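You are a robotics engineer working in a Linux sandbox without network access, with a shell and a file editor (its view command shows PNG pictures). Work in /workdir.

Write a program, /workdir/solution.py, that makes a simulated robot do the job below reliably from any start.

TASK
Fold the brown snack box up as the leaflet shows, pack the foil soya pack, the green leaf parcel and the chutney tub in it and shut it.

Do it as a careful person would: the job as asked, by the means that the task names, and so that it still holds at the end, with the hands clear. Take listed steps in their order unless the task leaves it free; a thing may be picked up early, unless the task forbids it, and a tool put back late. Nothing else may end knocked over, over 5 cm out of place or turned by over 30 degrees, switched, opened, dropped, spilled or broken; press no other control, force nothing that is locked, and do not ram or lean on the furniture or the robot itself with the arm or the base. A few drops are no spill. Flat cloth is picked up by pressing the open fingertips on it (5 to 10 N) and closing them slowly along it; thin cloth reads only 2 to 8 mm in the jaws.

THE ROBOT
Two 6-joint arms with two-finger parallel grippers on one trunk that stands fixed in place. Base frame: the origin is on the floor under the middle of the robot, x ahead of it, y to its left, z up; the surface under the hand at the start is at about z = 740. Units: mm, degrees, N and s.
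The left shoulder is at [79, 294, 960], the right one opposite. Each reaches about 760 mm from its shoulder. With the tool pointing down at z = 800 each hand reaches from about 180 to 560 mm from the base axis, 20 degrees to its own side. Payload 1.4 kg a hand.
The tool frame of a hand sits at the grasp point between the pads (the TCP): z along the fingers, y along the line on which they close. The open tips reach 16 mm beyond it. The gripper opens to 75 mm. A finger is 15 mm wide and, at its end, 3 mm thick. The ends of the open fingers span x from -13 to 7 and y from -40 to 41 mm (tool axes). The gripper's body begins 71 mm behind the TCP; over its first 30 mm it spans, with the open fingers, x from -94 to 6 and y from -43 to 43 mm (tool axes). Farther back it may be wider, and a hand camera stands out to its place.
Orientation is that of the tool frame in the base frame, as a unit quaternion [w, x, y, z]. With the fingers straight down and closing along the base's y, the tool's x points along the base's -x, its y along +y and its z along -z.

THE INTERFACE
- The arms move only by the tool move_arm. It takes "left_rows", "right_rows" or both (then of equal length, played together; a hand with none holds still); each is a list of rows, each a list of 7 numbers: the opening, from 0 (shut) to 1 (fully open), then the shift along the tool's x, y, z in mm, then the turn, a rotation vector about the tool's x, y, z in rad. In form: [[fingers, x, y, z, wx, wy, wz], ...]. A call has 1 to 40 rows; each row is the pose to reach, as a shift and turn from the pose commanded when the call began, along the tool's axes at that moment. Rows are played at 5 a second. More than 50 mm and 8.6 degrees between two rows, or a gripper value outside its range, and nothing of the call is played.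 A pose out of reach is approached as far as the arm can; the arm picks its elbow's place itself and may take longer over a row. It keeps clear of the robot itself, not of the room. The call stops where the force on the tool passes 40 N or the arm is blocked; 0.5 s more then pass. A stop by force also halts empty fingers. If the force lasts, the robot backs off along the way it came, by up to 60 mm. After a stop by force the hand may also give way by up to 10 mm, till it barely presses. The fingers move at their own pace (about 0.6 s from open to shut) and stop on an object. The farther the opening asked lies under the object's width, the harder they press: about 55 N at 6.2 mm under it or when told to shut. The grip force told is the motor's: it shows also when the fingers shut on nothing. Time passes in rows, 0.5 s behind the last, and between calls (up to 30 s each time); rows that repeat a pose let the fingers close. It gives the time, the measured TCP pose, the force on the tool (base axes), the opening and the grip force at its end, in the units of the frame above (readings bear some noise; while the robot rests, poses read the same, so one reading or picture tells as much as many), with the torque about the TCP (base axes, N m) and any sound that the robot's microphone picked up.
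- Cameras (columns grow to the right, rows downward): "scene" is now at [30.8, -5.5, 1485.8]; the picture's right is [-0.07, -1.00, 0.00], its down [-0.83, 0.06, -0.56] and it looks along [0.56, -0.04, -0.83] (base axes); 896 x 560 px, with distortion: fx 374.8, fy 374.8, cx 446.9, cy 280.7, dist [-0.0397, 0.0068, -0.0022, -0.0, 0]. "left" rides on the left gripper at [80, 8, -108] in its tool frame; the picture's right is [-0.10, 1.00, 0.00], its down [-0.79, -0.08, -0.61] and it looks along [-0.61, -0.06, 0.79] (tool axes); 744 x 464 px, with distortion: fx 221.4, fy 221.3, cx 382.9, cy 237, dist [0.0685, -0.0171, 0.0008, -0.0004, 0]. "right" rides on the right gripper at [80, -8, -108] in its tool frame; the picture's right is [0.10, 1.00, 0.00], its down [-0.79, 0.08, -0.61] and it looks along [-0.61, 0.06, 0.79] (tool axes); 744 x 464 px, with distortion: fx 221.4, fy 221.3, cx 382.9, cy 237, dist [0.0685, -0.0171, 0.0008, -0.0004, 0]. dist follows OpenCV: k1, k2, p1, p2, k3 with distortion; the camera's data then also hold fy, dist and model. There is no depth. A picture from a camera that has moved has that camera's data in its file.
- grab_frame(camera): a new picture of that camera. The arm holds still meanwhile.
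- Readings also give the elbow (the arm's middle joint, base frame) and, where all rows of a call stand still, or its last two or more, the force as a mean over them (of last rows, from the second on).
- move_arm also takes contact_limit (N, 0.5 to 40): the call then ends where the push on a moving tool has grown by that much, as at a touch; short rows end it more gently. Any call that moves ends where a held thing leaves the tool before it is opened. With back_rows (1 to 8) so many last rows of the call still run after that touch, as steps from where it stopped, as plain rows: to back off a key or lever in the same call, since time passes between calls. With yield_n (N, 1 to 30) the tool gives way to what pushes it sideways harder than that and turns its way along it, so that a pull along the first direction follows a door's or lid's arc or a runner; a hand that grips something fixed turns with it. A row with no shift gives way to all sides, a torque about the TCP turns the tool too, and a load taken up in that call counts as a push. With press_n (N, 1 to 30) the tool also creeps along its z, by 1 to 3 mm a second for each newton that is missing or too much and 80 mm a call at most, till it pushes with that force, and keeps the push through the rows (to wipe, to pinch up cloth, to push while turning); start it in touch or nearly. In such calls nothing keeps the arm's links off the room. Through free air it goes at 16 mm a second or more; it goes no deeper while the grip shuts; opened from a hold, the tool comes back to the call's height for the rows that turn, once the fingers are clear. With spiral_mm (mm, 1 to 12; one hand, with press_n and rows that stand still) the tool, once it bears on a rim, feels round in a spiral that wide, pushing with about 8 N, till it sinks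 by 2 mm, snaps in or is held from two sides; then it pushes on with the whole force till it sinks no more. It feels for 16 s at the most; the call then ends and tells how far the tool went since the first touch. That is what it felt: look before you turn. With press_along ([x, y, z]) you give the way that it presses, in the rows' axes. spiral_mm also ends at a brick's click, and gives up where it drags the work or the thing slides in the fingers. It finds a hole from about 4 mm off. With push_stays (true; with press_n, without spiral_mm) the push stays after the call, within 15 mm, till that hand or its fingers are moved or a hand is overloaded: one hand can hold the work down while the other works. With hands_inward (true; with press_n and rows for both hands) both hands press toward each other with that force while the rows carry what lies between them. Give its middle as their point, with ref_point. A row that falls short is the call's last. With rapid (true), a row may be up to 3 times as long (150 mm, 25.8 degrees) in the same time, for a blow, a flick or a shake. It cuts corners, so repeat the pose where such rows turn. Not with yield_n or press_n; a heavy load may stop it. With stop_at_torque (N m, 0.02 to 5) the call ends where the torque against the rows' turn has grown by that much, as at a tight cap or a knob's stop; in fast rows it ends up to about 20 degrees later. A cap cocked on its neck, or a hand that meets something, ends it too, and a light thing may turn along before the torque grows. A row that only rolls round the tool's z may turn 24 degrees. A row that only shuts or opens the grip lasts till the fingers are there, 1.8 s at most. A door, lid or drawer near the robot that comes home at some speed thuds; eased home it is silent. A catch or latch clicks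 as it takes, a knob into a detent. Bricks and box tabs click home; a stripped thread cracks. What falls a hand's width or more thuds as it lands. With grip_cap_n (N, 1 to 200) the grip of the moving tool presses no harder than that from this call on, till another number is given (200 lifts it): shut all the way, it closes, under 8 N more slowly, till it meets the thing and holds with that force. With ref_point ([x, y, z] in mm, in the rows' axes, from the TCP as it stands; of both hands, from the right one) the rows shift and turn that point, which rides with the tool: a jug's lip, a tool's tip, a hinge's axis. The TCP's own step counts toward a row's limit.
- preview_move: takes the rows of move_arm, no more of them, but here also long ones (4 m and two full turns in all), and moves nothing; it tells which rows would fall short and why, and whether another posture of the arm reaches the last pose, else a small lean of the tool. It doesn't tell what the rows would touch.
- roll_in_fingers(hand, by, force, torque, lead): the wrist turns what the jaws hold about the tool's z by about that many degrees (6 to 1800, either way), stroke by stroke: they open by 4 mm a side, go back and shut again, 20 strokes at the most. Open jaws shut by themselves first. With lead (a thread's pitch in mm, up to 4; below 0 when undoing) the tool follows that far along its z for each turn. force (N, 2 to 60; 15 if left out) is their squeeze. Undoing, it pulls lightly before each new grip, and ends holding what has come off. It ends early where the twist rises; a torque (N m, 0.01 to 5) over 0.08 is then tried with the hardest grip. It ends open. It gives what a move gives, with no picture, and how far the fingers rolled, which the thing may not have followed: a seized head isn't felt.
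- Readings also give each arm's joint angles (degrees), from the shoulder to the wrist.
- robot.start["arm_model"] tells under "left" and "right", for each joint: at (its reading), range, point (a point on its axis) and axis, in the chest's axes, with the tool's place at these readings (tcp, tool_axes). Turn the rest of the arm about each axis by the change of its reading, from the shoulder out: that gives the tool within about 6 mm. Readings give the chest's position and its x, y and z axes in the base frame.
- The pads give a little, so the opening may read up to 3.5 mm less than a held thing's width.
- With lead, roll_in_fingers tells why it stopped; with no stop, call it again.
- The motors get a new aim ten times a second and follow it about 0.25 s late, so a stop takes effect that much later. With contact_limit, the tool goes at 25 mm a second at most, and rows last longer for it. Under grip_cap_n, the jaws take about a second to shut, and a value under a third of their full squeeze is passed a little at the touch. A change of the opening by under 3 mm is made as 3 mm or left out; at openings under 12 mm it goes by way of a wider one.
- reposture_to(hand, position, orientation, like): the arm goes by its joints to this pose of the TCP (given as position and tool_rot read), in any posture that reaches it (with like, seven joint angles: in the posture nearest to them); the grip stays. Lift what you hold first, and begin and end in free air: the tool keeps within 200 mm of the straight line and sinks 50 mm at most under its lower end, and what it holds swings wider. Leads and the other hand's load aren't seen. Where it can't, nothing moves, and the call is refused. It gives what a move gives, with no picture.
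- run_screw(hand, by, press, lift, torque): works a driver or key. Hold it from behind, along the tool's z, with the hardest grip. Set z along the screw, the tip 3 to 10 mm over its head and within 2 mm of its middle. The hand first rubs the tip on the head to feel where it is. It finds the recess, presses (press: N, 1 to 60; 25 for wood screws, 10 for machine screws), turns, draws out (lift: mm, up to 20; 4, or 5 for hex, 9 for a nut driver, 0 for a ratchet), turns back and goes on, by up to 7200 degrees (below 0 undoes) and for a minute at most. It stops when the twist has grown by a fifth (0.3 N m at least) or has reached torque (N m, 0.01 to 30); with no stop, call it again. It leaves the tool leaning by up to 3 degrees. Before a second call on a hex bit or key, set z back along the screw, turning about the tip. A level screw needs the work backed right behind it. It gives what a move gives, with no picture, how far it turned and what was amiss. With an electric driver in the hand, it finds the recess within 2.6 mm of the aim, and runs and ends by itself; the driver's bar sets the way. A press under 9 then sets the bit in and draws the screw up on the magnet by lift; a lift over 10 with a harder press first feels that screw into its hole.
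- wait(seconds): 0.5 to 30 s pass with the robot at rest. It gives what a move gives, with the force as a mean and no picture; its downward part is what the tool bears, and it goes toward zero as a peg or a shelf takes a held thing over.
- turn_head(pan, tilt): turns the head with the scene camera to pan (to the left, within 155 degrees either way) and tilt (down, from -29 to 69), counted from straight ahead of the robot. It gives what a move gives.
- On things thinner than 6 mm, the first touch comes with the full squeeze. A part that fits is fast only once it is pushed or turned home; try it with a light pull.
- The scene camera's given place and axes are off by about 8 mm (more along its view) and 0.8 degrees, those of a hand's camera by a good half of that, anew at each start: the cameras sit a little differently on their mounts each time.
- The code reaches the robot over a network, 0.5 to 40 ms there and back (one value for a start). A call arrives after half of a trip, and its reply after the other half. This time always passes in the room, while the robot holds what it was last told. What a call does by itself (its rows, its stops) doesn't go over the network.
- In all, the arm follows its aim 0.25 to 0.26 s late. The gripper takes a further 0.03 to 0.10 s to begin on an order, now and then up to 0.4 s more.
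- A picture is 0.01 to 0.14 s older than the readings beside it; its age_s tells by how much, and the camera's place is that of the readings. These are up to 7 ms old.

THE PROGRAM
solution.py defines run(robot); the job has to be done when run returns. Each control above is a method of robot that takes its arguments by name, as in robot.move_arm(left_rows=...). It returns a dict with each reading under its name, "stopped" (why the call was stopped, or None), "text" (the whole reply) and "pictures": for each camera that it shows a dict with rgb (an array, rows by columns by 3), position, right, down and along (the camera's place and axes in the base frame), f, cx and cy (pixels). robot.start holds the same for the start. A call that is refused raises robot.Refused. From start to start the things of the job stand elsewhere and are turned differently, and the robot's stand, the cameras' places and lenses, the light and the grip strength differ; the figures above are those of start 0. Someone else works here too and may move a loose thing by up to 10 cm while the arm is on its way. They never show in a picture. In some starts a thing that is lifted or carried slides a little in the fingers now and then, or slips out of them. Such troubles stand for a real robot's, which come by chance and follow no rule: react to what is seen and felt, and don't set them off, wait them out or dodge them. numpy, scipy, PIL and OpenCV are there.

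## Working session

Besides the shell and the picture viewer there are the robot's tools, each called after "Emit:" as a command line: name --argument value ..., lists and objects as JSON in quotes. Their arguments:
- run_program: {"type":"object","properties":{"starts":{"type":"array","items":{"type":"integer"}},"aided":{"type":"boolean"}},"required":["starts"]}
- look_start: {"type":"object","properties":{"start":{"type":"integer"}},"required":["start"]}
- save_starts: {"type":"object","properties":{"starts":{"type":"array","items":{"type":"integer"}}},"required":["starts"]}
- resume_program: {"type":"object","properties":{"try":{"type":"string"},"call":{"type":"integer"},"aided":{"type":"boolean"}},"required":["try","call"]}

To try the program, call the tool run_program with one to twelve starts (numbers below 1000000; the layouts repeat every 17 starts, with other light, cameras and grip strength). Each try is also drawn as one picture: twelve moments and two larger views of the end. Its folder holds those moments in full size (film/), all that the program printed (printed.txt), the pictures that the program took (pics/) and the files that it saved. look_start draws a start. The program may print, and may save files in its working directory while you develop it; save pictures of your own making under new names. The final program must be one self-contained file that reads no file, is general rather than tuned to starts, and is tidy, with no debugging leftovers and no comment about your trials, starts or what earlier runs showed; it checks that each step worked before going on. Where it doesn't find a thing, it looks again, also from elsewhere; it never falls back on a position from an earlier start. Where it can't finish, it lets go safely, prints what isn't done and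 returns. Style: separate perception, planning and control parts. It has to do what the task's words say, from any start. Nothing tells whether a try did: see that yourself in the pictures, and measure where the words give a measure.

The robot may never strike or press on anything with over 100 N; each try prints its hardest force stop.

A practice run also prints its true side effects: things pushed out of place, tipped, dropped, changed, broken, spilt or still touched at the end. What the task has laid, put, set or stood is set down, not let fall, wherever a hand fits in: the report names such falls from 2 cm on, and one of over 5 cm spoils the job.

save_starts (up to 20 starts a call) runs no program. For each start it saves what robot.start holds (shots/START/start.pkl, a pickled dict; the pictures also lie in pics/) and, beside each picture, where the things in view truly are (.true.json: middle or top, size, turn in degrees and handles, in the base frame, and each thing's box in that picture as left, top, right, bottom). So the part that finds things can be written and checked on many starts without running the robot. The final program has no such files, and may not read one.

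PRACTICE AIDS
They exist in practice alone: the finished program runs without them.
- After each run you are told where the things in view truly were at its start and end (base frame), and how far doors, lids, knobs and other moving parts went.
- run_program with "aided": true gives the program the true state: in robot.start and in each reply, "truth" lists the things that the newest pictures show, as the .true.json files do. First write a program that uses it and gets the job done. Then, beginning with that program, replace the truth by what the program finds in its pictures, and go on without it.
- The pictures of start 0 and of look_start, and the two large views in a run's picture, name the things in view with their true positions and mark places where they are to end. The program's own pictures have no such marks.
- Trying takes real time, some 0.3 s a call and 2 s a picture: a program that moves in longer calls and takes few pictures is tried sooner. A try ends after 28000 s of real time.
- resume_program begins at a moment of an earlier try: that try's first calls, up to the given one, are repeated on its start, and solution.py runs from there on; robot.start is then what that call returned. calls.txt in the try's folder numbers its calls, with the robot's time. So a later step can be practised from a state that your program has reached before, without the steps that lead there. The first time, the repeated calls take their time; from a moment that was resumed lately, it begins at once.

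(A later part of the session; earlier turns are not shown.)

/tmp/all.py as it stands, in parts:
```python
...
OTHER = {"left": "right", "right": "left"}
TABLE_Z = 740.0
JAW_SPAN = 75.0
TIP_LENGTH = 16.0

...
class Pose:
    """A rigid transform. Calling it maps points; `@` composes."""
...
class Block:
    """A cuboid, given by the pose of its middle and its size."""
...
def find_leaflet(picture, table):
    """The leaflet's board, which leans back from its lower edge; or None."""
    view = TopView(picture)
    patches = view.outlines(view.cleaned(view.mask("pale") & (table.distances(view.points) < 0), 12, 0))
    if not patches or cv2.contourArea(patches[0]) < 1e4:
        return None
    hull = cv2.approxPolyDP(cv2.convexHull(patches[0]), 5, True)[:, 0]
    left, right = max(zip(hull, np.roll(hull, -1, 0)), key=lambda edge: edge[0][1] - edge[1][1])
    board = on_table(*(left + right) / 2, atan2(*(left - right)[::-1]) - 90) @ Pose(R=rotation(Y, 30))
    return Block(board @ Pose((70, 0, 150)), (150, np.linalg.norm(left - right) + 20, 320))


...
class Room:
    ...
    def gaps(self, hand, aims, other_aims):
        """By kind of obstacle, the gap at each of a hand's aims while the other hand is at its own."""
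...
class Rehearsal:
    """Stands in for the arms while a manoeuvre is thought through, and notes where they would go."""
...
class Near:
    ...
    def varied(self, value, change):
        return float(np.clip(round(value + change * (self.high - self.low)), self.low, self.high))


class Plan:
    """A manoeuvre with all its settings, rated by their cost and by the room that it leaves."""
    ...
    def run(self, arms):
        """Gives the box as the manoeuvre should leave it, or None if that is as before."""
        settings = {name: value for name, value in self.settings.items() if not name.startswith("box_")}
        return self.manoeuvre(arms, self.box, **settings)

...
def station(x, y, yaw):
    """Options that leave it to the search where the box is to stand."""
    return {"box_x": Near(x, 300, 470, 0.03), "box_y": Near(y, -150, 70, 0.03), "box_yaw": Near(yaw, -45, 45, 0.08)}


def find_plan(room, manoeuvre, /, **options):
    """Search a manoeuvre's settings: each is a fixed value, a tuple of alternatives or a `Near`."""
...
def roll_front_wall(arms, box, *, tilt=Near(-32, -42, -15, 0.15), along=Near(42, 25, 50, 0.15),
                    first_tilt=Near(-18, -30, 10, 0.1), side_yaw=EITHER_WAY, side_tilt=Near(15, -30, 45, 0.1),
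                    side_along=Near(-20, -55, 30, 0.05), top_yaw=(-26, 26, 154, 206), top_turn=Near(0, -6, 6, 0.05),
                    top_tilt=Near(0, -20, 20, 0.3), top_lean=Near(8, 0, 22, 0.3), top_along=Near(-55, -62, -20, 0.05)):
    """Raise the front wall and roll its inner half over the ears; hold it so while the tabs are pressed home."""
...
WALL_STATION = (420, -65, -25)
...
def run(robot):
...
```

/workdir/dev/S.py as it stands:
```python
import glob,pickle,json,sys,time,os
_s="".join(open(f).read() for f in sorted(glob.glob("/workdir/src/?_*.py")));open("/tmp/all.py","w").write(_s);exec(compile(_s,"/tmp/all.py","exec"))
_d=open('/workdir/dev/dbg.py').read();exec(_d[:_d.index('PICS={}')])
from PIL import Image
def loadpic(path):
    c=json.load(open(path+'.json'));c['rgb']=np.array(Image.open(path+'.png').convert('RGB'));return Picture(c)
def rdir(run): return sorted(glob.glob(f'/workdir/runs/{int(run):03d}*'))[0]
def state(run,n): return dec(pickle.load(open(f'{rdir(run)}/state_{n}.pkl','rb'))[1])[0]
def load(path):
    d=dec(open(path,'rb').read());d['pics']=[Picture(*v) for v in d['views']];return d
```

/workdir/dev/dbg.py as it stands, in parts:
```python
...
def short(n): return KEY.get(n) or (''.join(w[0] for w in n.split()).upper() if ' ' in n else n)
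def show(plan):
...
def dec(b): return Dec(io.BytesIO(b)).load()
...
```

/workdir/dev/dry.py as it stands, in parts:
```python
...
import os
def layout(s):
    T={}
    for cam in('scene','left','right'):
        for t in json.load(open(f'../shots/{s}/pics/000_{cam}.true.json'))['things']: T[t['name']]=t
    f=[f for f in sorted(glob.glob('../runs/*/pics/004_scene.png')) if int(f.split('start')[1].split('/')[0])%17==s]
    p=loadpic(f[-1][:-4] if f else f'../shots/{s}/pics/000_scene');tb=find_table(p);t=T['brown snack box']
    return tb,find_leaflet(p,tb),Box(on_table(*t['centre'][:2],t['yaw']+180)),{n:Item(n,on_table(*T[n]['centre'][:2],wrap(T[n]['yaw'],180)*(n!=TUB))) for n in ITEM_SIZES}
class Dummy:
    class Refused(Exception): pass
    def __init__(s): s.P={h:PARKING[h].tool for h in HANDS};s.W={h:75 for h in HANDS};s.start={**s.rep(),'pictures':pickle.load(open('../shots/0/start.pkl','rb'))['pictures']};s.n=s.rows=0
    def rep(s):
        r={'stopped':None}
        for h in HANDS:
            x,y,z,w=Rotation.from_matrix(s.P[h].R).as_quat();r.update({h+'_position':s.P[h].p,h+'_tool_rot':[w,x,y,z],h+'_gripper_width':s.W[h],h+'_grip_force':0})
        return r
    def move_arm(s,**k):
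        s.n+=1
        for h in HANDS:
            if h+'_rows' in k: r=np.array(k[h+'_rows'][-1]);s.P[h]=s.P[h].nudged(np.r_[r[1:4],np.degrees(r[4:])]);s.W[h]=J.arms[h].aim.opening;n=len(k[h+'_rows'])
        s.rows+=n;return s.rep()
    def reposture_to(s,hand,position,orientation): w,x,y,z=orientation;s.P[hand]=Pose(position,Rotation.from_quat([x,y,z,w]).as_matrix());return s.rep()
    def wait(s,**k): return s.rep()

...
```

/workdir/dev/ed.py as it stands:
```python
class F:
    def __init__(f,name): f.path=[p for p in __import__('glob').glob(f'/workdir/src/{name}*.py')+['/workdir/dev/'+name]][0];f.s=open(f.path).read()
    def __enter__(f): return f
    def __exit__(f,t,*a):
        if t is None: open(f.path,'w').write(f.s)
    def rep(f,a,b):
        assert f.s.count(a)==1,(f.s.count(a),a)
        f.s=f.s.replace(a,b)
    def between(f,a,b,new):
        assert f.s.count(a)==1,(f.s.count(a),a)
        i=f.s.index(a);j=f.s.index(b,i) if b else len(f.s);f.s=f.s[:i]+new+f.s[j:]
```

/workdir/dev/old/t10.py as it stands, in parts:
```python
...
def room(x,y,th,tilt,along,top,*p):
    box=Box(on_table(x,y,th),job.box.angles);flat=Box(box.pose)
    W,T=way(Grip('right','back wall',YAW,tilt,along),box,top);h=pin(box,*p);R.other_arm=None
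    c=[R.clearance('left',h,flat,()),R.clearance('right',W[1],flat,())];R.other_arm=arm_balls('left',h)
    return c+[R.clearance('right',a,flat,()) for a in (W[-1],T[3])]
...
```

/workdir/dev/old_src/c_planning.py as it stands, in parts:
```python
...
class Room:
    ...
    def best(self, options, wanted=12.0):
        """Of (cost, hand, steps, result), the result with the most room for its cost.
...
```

View /tmp/v.png

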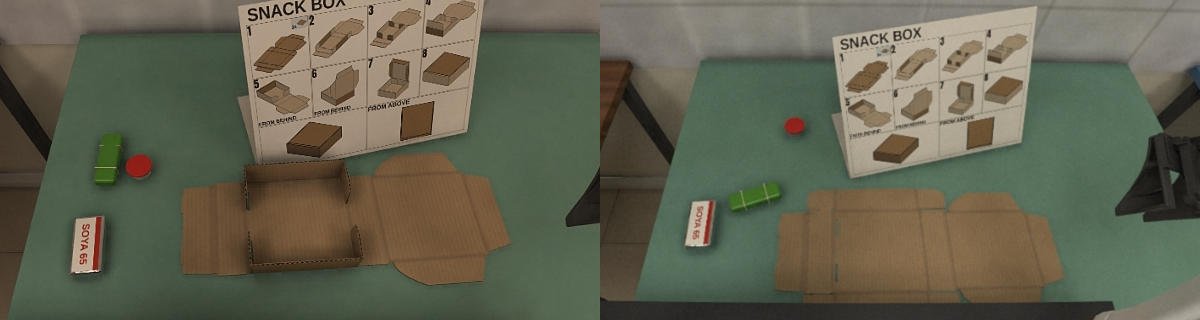

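```bash
cd /workdir/dev; python - <<'E'
from ed import F
with F('b') as f:
    f.rep('''    return Block(board @ Pose((70, 0, 150)), (150, np.linalg.norm(left - right) + 20, 320))''','''    doubt = abs(np.linalg.norm(left - right) - LEAFLET_WIDTH)  # either end may have been missed by so much
    return Block(board @ Pose((70, 0, 150)), (150, LEAFLET_WIDTH + doubt + 14, 320))''')
with F('a') as f:
    f.rep("TABLE_Z = 740.0\n","TABLE_Z = 740.0\nLEAFLET_WIDTH = 420.0\n")
with F('dry.py') as f:
    f.between('def layout(s):','class Dummy','''def layout(s):
    f=[f for f in sorted(glob.glob('../runs/0[7-9]*/state_57.pkl')) if int(f.split('start')[1].split('/')[0])%17==s and f>'../runs/079'][-1]
    j=dec(pickle.load(open(f,'rb'))[1])[0]
    return j.room.table,j.leaflet,j.room.box,j.items
''')
E
cat > /tmp/a.py <<'E'
from S import *
job=dec(pickle.load(open('../runs/081_start21/state_426.pkl','rb'))[1])[0];room=job.room
for st in ((420,-65,-25),(340,-60,-10),(350,-120,-10),(340,0,-12),(330,-60,5)):
    t=time.time();e=find_plan(room,roll_front_wall,**station(*st));print(show(e),round(time.time()-t))
E
OMP_NUM_THREADS=1 python - </tmp/a.py & OMP_NUM_THREADS=1 Q=12 python dry.py 4 >/tmp/d1; wait;  sed 's/   */ /g' /tmp/d1| cut -c1-250
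```

```text
roll_front_wall tilt-36 along33 first_tilt-27 side_yaw90 side_tilt44 side_along-24 top_yaw-26 top_turn-6 top_tilt-3 top_lean22 top_along-62 box_x385 box_y-30 box_yaw-16 P93 BAL:-11 stand:-0 OA:0 8
roll_front_wall tilt-15 along33 first_tilt-5 side_yaw-90 side_tilt36 side_along-36 top_yaw206 top_turn-6 top_tilt20 top_lean14 top_along-62 box_x344 box_y-61 box_yaw-10 P77 OA:-8 stand:0 reach:2 8
roll_front_wall tilt-21 along30 side_yaw90 side_along-28 top_yaw206 top_turn-6 top_tilt18 top_lean14 top_along-62 box_x353 box_y-93 box_yaw-11 P58 OA:-6 stand:-1 8
roll_front_wall tilt-24 along25 side_yaw-90 side_tilt35 side_along-36 top_yaw206 top_turn-5 top_tilt20 top_lean13 top_along-62 box_x353 box_y-85 box_yaw-13 P51 OA:-0 BAL:0 stand:0 9
roll_front_wall tilt-28 along31 side_yaw90 side_tilt24 top_yaw26 top_tilt20 top_lean22 top_along-62 box_x360 box_y-63 box_yaw-17 P124 OA:-14 BAL:-2 stand:-1 10
LAYOUT 4 table 166.0 384.0 leaflet [ 515. -233.] 14 442
 set_a set_a set_a pry pry pry creas slide pry right yaw-90 tilt8 along21 lean31 RS P25 stand:2
 pry right yaw-90 tilt8 along10 lean30 RS P24 stand:3
 pry right yaw-90 tilt8 along22 lean30 RS P22 
 creas slide fold_ fold_ fold_ fold_ slide left yaw90 percent59 ->(382,-52,-16) RS P40 BAL:-0
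 roll_front_wall tilt-20 along48 first_tilt-7 side_yaw-90 side_tilt27 side_along-55 top_yaw206 top_turn-6 top_tilt17 top_along-50 P51 OA:-2 reach:0 stand:0
 transit right left back ear -5 at 4/15
 transit left other arm -9 at 4/21
 raise slide left yaw-90 ->(397,54,-25) FW P47 BAL:-9
 fold_ slide left yaw-90 ->(345,-15,25) FW P10 BAL:-1
 fold_ fold_ pack pack pack shut_ calls 336 rows 3130 cpu 80
```

```bash
cd /workdir/dev; cat > /tmp/a.py <<'E'
from S import *
from multiprocessing import Pool
job=dec(pickle.load(open('../runs/081_start21/state_426.pkl','rb'))[1])[0];room=job.room
O={**roll_front_wall.__kwdefaults__,**station(*WALL_STATION)};N={k:v for k,v in O.items() if isinstance(v,Near)}
def go(c):
    g=np.random.default_rng(1)
    def rated(s): return Plan(room,roll_front_wall,s,sum(n.cost*abs(s[k]-n.best) for k,n in N.items()))
    p=rated({**{k:n.best for k,n in N.items()},'side_yaw':c[0],'top_yaw':c[1],'box_x':357,'box_y':-50,'box_yaw':-15})
    for i in range(1500):
        sp=g.choice([.2,.08,.03]);p=min(p,rated({**p.settings,**{k:N[k].varied(p.settings[k],sp*g.normal()) for k in g.permutation(list(N))[:g.integers(1,5)]}}))
    r=Rehearsal();p.run(r);G={h:room.gaps(h,*zip(*v))['other arm'] for h,v in r.visits.items()}
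    return show(p)[16:]+' '+' '.join(f'{short(k)}:{g:.0f}' for k,g in p.gaps.items() if 4<=g<11)+str({h:(int(g.argmin()),len(g)) for h,g in G.items()})
with Pool(2) as P: print(*P.map(go,list(product((90,-90),(-26,26,154,206)))),sep='\n')
E
OMP_NUM_THREADS=1 python - </tmp/a.py
```

```text
along34 first_tilt-30 top_turn-6 top_lean22 top_along-62 box_x371 box_y-15 box_yaw-20 side_yaw90 top_yaw-26 P46 BAL:0 stand:0 BAS:2 reach:7{'left': (21, 23), 'right': (32, 41)}
tilt-37 top_turn-6 top_tilt13 top_lean22 top_along-62 box_x380 box_y-65 box_yaw-22 side_yaw90 top_yaw26 P122 BAL:-18 OA:0 stand:0 {'left': (10, 23), 'right': (33, 41)}
tilt-19 along25 side_tilt18 top_turn6 top_tilt19 top_lean22 top_along-48 box_x378 box_y-150 box_yaw7 side_yaw90 top_yaw154 P223 OA:-37 reach:-2 stand:-0 {'left': (21, 23), 'right': (38, 41)}
tilt-27 along50 first_tilt-26 top_tilt3 top_lean2 top_along-62 box_x375 box_y-45 box_yaw-18 side_yaw90 top_yaw206 P76 BAL:-8 stand:-0 reach:0 {'left': (18, 23), 'right': (36, 41)}
along30 side_tilt31 side_along-55 top_turn-6 top_tilt9 top_lean22 top_along-60 box_x368 box_y-84 box_yaw-18 side_yaw-90 top_yaw-26 P127 BAL:-14 reach:-0 stand:-0 leaflet:4 BAS:7{'left': (21, 23), 'right': (38, 41)}
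along32 side_tilt31 side_along-55 top_turn-5 top_tilt20 top_lean22 top_along-62 box_x371 box_y-67 box_yaw-18 side_yaw-90 top_yaw26 P137 BAL:-10 reach:-6 OA:-1 leaflet:10 BAS:10{'left': (18, 23), 'right': (38, 41)}
tilt-17 along28 top_turn6 top_tilt20 top_lean22 top_along-47 box_x376 box_y-150 box_yaw7 side_yaw-90 top_yaw154 P223 OA:-38 reach:-1 stand:0 {'left': (18, 23), 'right': (38, 41)}
tilt-24 along33 side_tilt26 side_along-55 top_turn-4 top_tilt15 top_along-62 box_x355 box_y-81 box_yaw-16 side_yaw-90 top_yaw206 P67 BAL:-4 reach:0 stand:1 LBE:7{'left': (21, 23), 'right': (34, 41)}
```

```bash
cd /workdir/dev; cat > /tmp/a.py <<'E'
from S import *
from multiprocessing import Pool
job=dec(pickle.load(open('../runs/081_start21/state_426.pkl','rb'))[1])[0];room=job.room
O={**roll_front_wall.__kwdefaults__,**station(*WALL_STATION)};N={k:v for k,v in O.items() if isinstance(v,Near)}
lo,hi=np.array([[n.low,n.high] for n in N.values()]).T
def go(a):
    c,seed=a;g=np.random.default_rng(seed);t=time.time()
    def rated(x):
        s={**dict(zip(N,(lo+np.clip(x,0,1)*(hi-lo)).round().tolist())),'side_yaw':c[0],'top_yaw':c[1]}
        return Plan(room,roll_front_wall,s,sum(n.cost*abs(s[k]-n.best) for k,n in N.items()))
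    m=(np.array([n.best for n in N.values()])-lo)/(hi-lo);C=np.eye(len(m))*.2**2;best=rated(m);o=[]
    for gen in range(30):
        xs=np.clip(g.multivariate_normal(m,C,20),0,1);ps=[rated(x) for x in xs];el=xs[np.argsort([p.penalty for p in ps])[:5]];best=min(best,*ps)
        C=.8*C+.2*(el-m).T@(el-m)/5;m=el.mean(0)
        if gen%6==5: o.append(round(best.penalty))
    return f'{o} {time.time()-t:.0f}s '+show(best)[16:]
with Pool(2) as P: print(*P.map(go,list(product([(90,-26),(-90,206)],range(3)))),sep='\n')
E
OMP_NUM_THREADS=1 python - </tmp/a.py
```

```text
[203, 182, 167, 117, 86] 8s along33 first_tilt-8 side_tilt30 side_along10 top_turn5 top_tilt3 top_lean22 top_along-61 box_x366 box_y-35 box_yaw-19 side_yaw90 top_yaw-26 P86 stand:-3 BAL:-3 OA:-2
[198, 167, 126, 100, 79] 8s along35 first_tilt-15 side_tilt36 side_along6 top_turn-5 top_tilt3 top_lean22 top_along-58 box_x368 box_y-38 box_yaw-18 side_yaw90 top_yaw-26 P79 stand:-5 BAL:-4 OA:0
[258, 221, 132, 105, 69] 8s along34 first_tilt-23 side_tilt23 top_tilt6 top_lean22 box_x366 box_y-39 box_yaw-19 side_yaw90 top_yaw-26 P69 stand:-4 BAL:-2 OA:-1
[148, 148, 148, 140, 108] 8s tilt-19 first_tilt-6 side_along-38 top_tilt19 top_lean12 top_along-59 box_x350 box_y-120 box_yaw-14 side_yaw-90 top_yaw206 P108 OA:-6 BAL:-3 stand:-3
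[239, 228, 169, 133, 77] 8s tilt-27 along30 side_tilt40 side_along-36 top_turn-5 top_tilt16 box_x362 box_y-70 box_yaw-13 side_yaw-90 top_yaw206 P77 stand:-4 BAL:-2 OA:-1
[236, 203, 183, 140, 129] 8s tilt-26 along37 first_tilt-25 side_tilt10 top_turn-5 top_tilt18 top_lean14 top_along-60 box_x362 box_y-120 box_yaw-15 side_yaw-90 top_yaw206 P129 BAL:-14 reach:-4 stand:-2
```

```bash
cd /workdir; wc -l src/*.py; ls runs | tail -15; cat src/a_geometry.py
```

```text
   375 src/a_geometry.py
   398 src/b_perception.py
   339 src/c_planning.py
   416 src/d_manoeuvres.py
   267 src/e_control.py
   277 src/f_job.py
  2072 total
079_start5
079_start8
080_start8
081_start17
081_start18
081_start20
081_start21
081_start23
081_start24
081_start25
081_start26
081_start28
081_start29
081_start32
081_start33
"""Fold a snack box from its flat blank, pack three items in it and shut it.

The file has five parts: geometry (poses, the arms, the box), perception, planning, control and
the job itself. Units are mm, degrees and N.
"""
import re
from contextlib import suppress
from copy import copy
from functools import cached_property, lru_cache
from itertools import product

import cv2
import numpy as np
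from scipy.ndimage import map_coordinates
from scipy.spatial.transform import Rotation

# ======================================================================================
# Geometry: poses, arm kinematics and the model of the box
# ======================================================================================

X, Y, Z = np.eye(3)
HANDS = ("left", "right")
SIDE = {"left": 1, "right": -1}
OTHER = {"left": "right", "right": "left"}
TABLE_Z = 740.0
LEAFLET_WIDTH = 420.0
JAW_SPAN = 75.0
TIP_LENGTH = 16.0


class Failed(Exception):
    """A step of the job could not be done."""


def unit(vectors):
    vectors = np.asarray(vectors, float)
    return vectors / (np.linalg.norm(vectors, axis=-1, keepdims=True) + 1e-12)


def dot(first, second):
    return np.sum(first * second, -1, keepdims=True)


def sin(degrees):
    return np.sin(np.radians(degrees))


def cos(degrees):
    return np.cos(np.radians(degrees))


def acos(ratio):
    return np.degrees(np.arccos(np.clip(ratio, -1, 1)))


def atan2(y, x):
    return np.degrees(np.arctan2(y, x))


def wrap(degrees, period=360):
    return (degrees + period / 2) % period - period / 2


def rotation(axis, degrees=1.0):
    return cv2.Rodrigues(np.radians(np.asarray(axis, float) * degrees))[0]


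class Pose:
    """A rigid transform. Calling it maps points; `@` composes."""

    def __init__(self, p=(0, 0, 0), R=None):
        self.p = np.array(p, float)
        self.R = np.eye(3) if R is None else R

    def __call__(self, points):
        return np.asarray(points, float) @ self.R.T + self.p

    def __matmul__(self, other):
        return Pose(self(other.p), self.R @ other.R)

    def inverse(self):
        return Pose(-self.R.T @ self.p, self.R.T)

    def shifted(self, shift):
        return Pose(self.p + shift, self.R)

    def nudged(self, step):
        """This pose after a shift and a turn along its own axes."""
        return self @ Pose(step[:3], rotation(step[3:]))

    def step_to(self, other):
        turn = Rotation.from_matrix(self.R.T @ other.R).as_rotvec()
        return np.r_[self.R.T @ (other.p - self.p), np.degrees(turn)]

    @property
    def yaw(self):
        return atan2(self.R[1, 0], self.R[0, 0])


def on_table(x, y, yaw):
    return Pose((x, y, TABLE_Z), rotation(Z, yaw))


def turn_about(point, axis, degrees):
    R = rotation(axis, degrees)
    return Pose(point - R @ np.asarray(point, float), R)


class Block:
    """A cuboid, given by the pose of its middle and its size."""

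    def __init__(self, pose, size):
        self.pose, self.size = pose, np.array(size, float)

    def distances(self, points):
        """Below 0 for points inside."""
        outside = np.abs(self.pose.inverse()(points)) - self.size / 2
        return np.linalg.norm(np.maximum(outside, 0), axis=-1) + np.minimum(outside.max(-1), 0)

    @property
    def outline(self):
        return self.pose(self.size / 2 * list(product((-1, -0.5, 0, 0.5, 1), (-1, 0, 1), [0])))


# ---- the arms ----
# These functions take one pose or a stack of them.

JOINT_RANGE = np.array([[-148, 173], [-88, 118], [2, 175], [-88, 88], [2, 178], [-118, 118]])
JOINT_STIFFNESS = np.array([80, 80, 80, 10, 10, 10.0])  # N m / rad
UPPER_ARM, FOREARM, WRIST_LINK, ELBOW_BEND = 264.0, 252.2, 74.0, 13.77
WRIST_IN_TOOL = np.array([-44.0, 0.0, -166.3])


def arm_root(hand):
    return np.array([60.0, 300.0 * SIDE[hand], 960.0])


def arm_chain(hand, joints):
    """The tool's pose, and a point on and the direction of each joint's axis."""
    side, q = SIDE[hand], np.transpose(joints)[..., None]
    radial, lateral = X * cos(q[0]) - side * Y * sin(q[0]), Y * cos(q[0]) + side * X * sin(q[0])

    def link(pitch):
        return radial * sin(pitch) + Z * cos(pitch)

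    shoulder = arm_root(hand) + 20 * radial
    elbow = shoulder + UPPER_ARM * link(q[1])
    knuckle = elbow + FOREARM * link(q[1] + q[2] - ELBOW_BEND)
    ahead, across = link(q[1] + q[2] + q[3]), link(q[1] + q[2] + q[3] + 90)
    wrist = knuckle + WRIST_LINK * ahead
    swing, roll = side * (90 - q[4]), -side * q[5]
    sideways, fingers = lateral * cos(swing) + ahead * sin(swing), ahead * cos(swing) - lateral * sin(swing)
    R = np.stack([across * cos(roll) + sideways * sin(roll), sideways * cos(roll) - across * sin(roll), fingers], -1)
    points = np.stack(np.broadcast_arrays(arm_root(hand), shoulder, elbow, knuckle, wrist, wrist), -2)
    axes = np.stack(np.broadcast_arrays(-side * Z, lateral, lateral, lateral, -side * across, -side * fingers), -2)
    return Pose(wrist - R @ WRIST_IN_TOOL, R), points, axes


def arm_joints(hand, tool, offsets=0.0):
    """The joint readings for a tool pose, and how far they stay inside the arm's limits."""
    side = SIDE[hand]
    wrist = tool.p + tool.R @ WRIST_IN_TOOL - arm_root(hand)
    heading = atan2(wrist[..., 1:2], wrist[..., :1])
    radial, lateral = X * cos(heading) + Y * sin(heading), Y * cos(heading) - X * sin(heading)
    fingers = tool.R[..., 2]
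    pitch = atan2(dot(fingers, radial), fingers[..., 2:]) % 360
    reach, height = dot(wrist, radial) - WRIST_LINK * sin(pitch) - 20, wrist[..., 2:] - WRIST_LINK * cos(pitch)
    span = np.hypot(reach, height)
    shoulder = 90 - atan2(height, reach) - acos((UPPER_ARM**2 + span**2 - FOREARM**2) / (2 * UPPER_ARM * span))
    elbow = 180 + ELBOW_BEND - acos((UPPER_ARM**2 + FOREARM**2 - span**2) / (2 * UPPER_ARM * FOREARM))
    across = radial * cos(pitch) - Z * sin(pitch)
    q = np.concatenate([-side * heading, shoulder, elbow, pitch - shoulder - elbow,
                        90 + side * (90 - acos(dot(fingers, lateral))),
                        side * atan2(dot(across, tool.R[..., 1]), dot(across, tool.R[..., 0]))], -1) - offsets
    margins = [q - JOINT_RANGE[:, 0], JOINT_RANGE[:, 1] - q, (UPPER_ARM + FOREARM - span) / 2]
    return q, np.concatenate(margins, -1).min(-1)


def load_strain(hand, joints, point, force, moment):
    """The degrees by which the joints give when a point of the tool exerts a force and a moment (N m)."""
    tool, points, axes = arm_chain(hand, joints)
    place = tool.p + (tool.R @ point[..., None])[..., 0]
    moments = np.cross(place[..., None, :] - points, force[..., None, :]) / 1000 + moment[..., None, :]
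    return np.degrees(np.sum(moments * axes, -1) / JOINT_STIFFNESS)


# ---- the box ----
# Its frame lies on the table under the middle of the base: u across the box toward its left side,
# v toward the front wall, z up.

CARD = 3.0
SIDE_U, SIDE_EDGE, EAR_V, EAR_END = 86.7, 139.1, 88.0, 148.1
WALL_V, WALL_TOP_V, INNER_V, INNER_END = 91.5, 144.5, 151.5, 202.5
LID_V, FLAP_V, FLAP_END, WING_U, WING_EDGE = -145.0, -317.5, -361.3, 82.0, 126.7

HALF_OUTLINE = [(30.5, 202.4), (32, 205.4), (62, 205.4), (63.5, 202.4), (80.9, 202.4), (83.7, 151.5),
                (89.5, 148.1), (127.3, 148.1), (137.3, 128), (137.3, 89), (139.1, 88), (139.1, -88), (137.2, -89),
                (137.2, -128), (127.3, -148.1), (100, -148.1), (90, -149), (98.9, -158.1), (109, -169),
                (119, -184.7), (126.7, -200.3), (126.7, -292.8), (84.1, -309.4), (76.9, -317.4), (65.4, -361.3)]
OUTLINE = np.array(HALF_OUTLINE + [(-u, v) for u, v in HALF_OUTLINE[::-1]], float)


def outline_samples(spacing=4.0):
    """Points along the straight stretches of the blank's outline, with their outward normals."""
    points, normals = [], []
    for a, b in zip(OUTLINE, np.roll(OUTLINE, -1, 0)):
        length, along = np.linalg.norm(b - a), unit(b - a)
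        if length > 14:
            for s in np.linspace(3, length - 3, int(length / spacing)):
                points.append([*(a + s * along), 0])
                normals.append([-along[1], along[0], 0])
    return np.array(points), np.array(normals)


class Panel:
    """A flat part of the blank that turns about a crease on its parent."""

    def __init__(self, parent, crease, heading, corners):
        self.parent = parent
        self.crease = Pose((*crease, 0), rotation(Z, heading))  # x leads out along the unfolded panel
        self.corners = np.array([(u, v, CARD / 2) for u, v in corners], float)
        self.length = self.crease.inverse()(self.corners)[:, 0].max()
        normals = unit(np.cross(np.roll(self.corners, -1, 0) - self.corners, Z))
        self.normals = normals * np.sign(np.sum(normals * (self.corners - self.corners.mean(0)), 1))[:, None]
        edges = np.c_[self.normals, -np.sum(self.corners * self.normals, 1)]
        self.planes = np.vstack([[0, 0, 1, -CARD / 2], np.resize(edges, (6, 4))])  # its own, then those of its edges


def make_panels():
    def strip(v0, half0, v1, half1):
        return [(half0, v0), (half1, v1), (-half1, v1), (-half0, v0)]

    panels = {
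        "base": Panel(None, (0, 0), 0, strip(-WALL_V, SIDE_U, WALL_V, SIDE_U)),
        "front wall": Panel("base", (0, WALL_V), 90, strip(WALL_V, 88, WALL_TOP_V, 88)),
        "wall top": Panel("front wall", (0, WALL_TOP_V), 90, strip(WALL_TOP_V, 84, INNER_V, 84)),
        "inner wall": Panel("wall top", (0, INNER_V), 90, strip(INNER_V, 83.7, INNER_END, 81)),
        "back wall": Panel("base", (0, -WALL_V), -90, strip(-WALL_V, 86.7, LID_V, 86.7)),
        "lid": Panel("back wall", (0, LID_V), -90, strip(LID_V, WING_U, FLAP_V, WING_U)),
        "flap": Panel("lid", (0, FLAP_V), -90, strip(FLAP_V, 77, FLAP_END, 65.4)),
    }
    wing = [(WING_U, -150), (99, -158), (119, -185), (WING_EDGE, -200), (WING_EDGE, -293), (WING_U, -310)]
    ear = [(89.5, EAR_V), (137.3, EAR_V), (137.3, 128), (127.3, EAR_END), (89.5, EAR_END)]
    for name, sign in (("left", 1), ("right", -1)):
        heading = 90 - 90 * sign
        side = [(SIDE_U, EAR_V), (SIDE_EDGE, EAR_V), (SIDE_EDGE, -EAR_V), (SIDE_U, -EAR_V)]
        panels[name + " side"] = Panel("base", (sign * SIDE_U, 0), heading, np.multiply(side, [sign, 1]))
        panels[name + " wing"] = Panel("lid", (sign * WING_U, -246), heading, np.multiply(wing, [sign, 1]))
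        for end, way in (("front", 1), ("back", -1)):
            panels[f"{name} {end} ear"] = Panel(name + " side", (sign * 113.4, way * EAR_V), 90 * way,
                                                np.multiply(ear, [sign, way]))
    return panels


PANELS = make_panels()
SIDES = ("right side", "left side")
FRONT_STRIP = ("front wall", "wall top", "inner wall")
LID_PARTS = ("back wall", "lid", "flap", "left wing", "right wing")


def carried_by(names):
    """These panels and all that hang on them."""
    children = [name for name, panel in PANELS.items() if panel.parent in names]
    return [*names, *carried_by(children)] if children else list(names)


@lru_cache(maxsize=20000)
def folded_panel(name, angles):
    """A panel's placement, planes and corners in the box's frame, for the creases from it down to the base."""
    panel, placement = PANELS[name], Pose()
    if panel.parent:
        fold = turn_about(panel.crease(CARD / 2 * Z), -panel.crease.R[:, 1], angles[0])
        placement = folded_panel(panel.parent, angles[1:])[0] @ fold
    normals = panel.planes[:, :3] @ placement.R.T
    return placement, np.c_[normals, panel.planes[:, 3] - normals @ placement.p], placement(panel.corners)


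class Box:
    """Where the box lies and how far each of its creases is folded."""

    def __init__(self, pose, angles=None):
        self.pose = pose
        self.angles = {**dict.fromkeys(PANELS, 0.0), **(angles or {})}

    def folded(self, angles):
        return Box(self.pose, {**self.angles, **angles})

    def moved(self, pose):
        return Box(pose, self.angles)

    def lineage(self, name):
        return () if name == "base" else (self.angles[name], *self.lineage(PANELS[name].parent))

    def placement(self, name):
        """Maps points of the flat blank on this panel to where they are now."""
        return self.pose @ folded_panel(name, self.lineage(name))[0]

    def crease(self, name, along=0.0):
        """The frame of a panel's crease, fixed to its parent: x outward, y along it, z to the inside."""
        return self.placement(PANELS[name].parent) @ PANELS[name].crease @ Pose(along * Y)

    def corners(self, name):
        return self.placement(name)(PANELS[name].corners)

    @cached_property
    def parts(self):
        return [folded_panel(name, self.lineage(name)) for name in PANELS]

    @cached_property
    def raised(self):
        """For each panel, whether it stands off the table."""
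        return np.array([corners[:, 2].max() > 8 for _, _, corners in self.parts])

    @property
    def landmarks(self):
        """Points well inside the base, its walls and the flat lid, through which no table should be seen."""
        base, lid = (0.85 * corners + 0.15 * corners.mean(0) for corners in map(self.corners, ("base", "lid")))
        rings = [base] + [lid] * int(self.angles["back wall"] < 5) + [base + 42 * Z] * int(self.angles["front wall"] > 80)
        return np.vstack([np.linspace(ring, np.roll(ring, 1, 0), 10, endpoint=False).reshape(-1, 3) for ring in rings])

    def offsets(self, points):
        """For each panel and point: its height over the panel, then how far it is beyond each edge."""
        planes = np.array([planes for _, planes, _ in self.parts])
        return planes[..., :3] @ self.pose.inverse()(points).T + planes[..., 3:]

    def distances(self, points):
        """From each panel to each point."""
        offsets = self.offsets(points)
        return np.hypot(offsets[:, 0], np.maximum(offsets[:, 1:].max(1), 0)) - CARD / 2


class Rim:
    """Points along the edges and creases of all panels."""

    def __init__(self, spacing):
        rows, self.names = [], []
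        for name, panel in PANELS.items():
            hinges = [child.crease.inverse() for child in PANELS.values() if child.parent == name]
            for a, b, normal in zip(panel.corners, np.roll(panel.corners, -1, 0), panel.normals):
                count = int(np.linalg.norm(b - a) / spacing)
                if all(abs(hinge((a + b) / 2)[0]) > 1 for hinge in hinges):
                    on_crease = abs(panel.crease.inverse()((a + b) / 2)[0]) < 1
                    rows += [(a + (k + 0.5) / count * (b - a), unit(b - a), normal, on_crease) for k in range(count)]
                    self.names += [name] * count
        self.points, self.along, self.outward, self.on_crease = map(np.array, zip(*rows))
        self.owner = np.array([list(PANELS).index(name) for name in self.names])

    def of(self, box):
        """The points on a box, with the directions along the edge and out of the panel."""
        R = box.pose.R @ np.array([placement.R for placement, _, _ in box.parts])
        p = box.pose([placement.p for placement, _, _ in box.parts])
        points, along, outward = np.einsum("nij,knj->kni", R[self.owner], [self.points, self.along, self.outward])
        return points + p[self.owner], along, outward


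COARSE_RIM = Rim(22.0)


# ---- the things to pack ----

ITEM_HEIGHT = 21.0
TUB, SOYA, LEAF = "chutney tub", "foil soya pack", "green leaf parcel"
ITEM_SIZES = {TUB: (48.0, 48.0), SOYA: (106.0, 54.0), LEAF: (110.0, 40.0)}


class Item(Block):
    """One of the things to pack. Its foot is the pose under its middle, x along its length."""

    def __init__(self, name, foot):
        super().__init__(foot.shifted(ITEM_HEIGHT / 2 * Z), (*ITEM_SIZES[name], ITEM_HEIGHT))
        self.name, self.foot, self.width = name, foot, ITEM_SIZES[name][1]

    @property
    def landmarks(self):
        return Block(self.pose, self.size - [26, 18, 0]).outline
```

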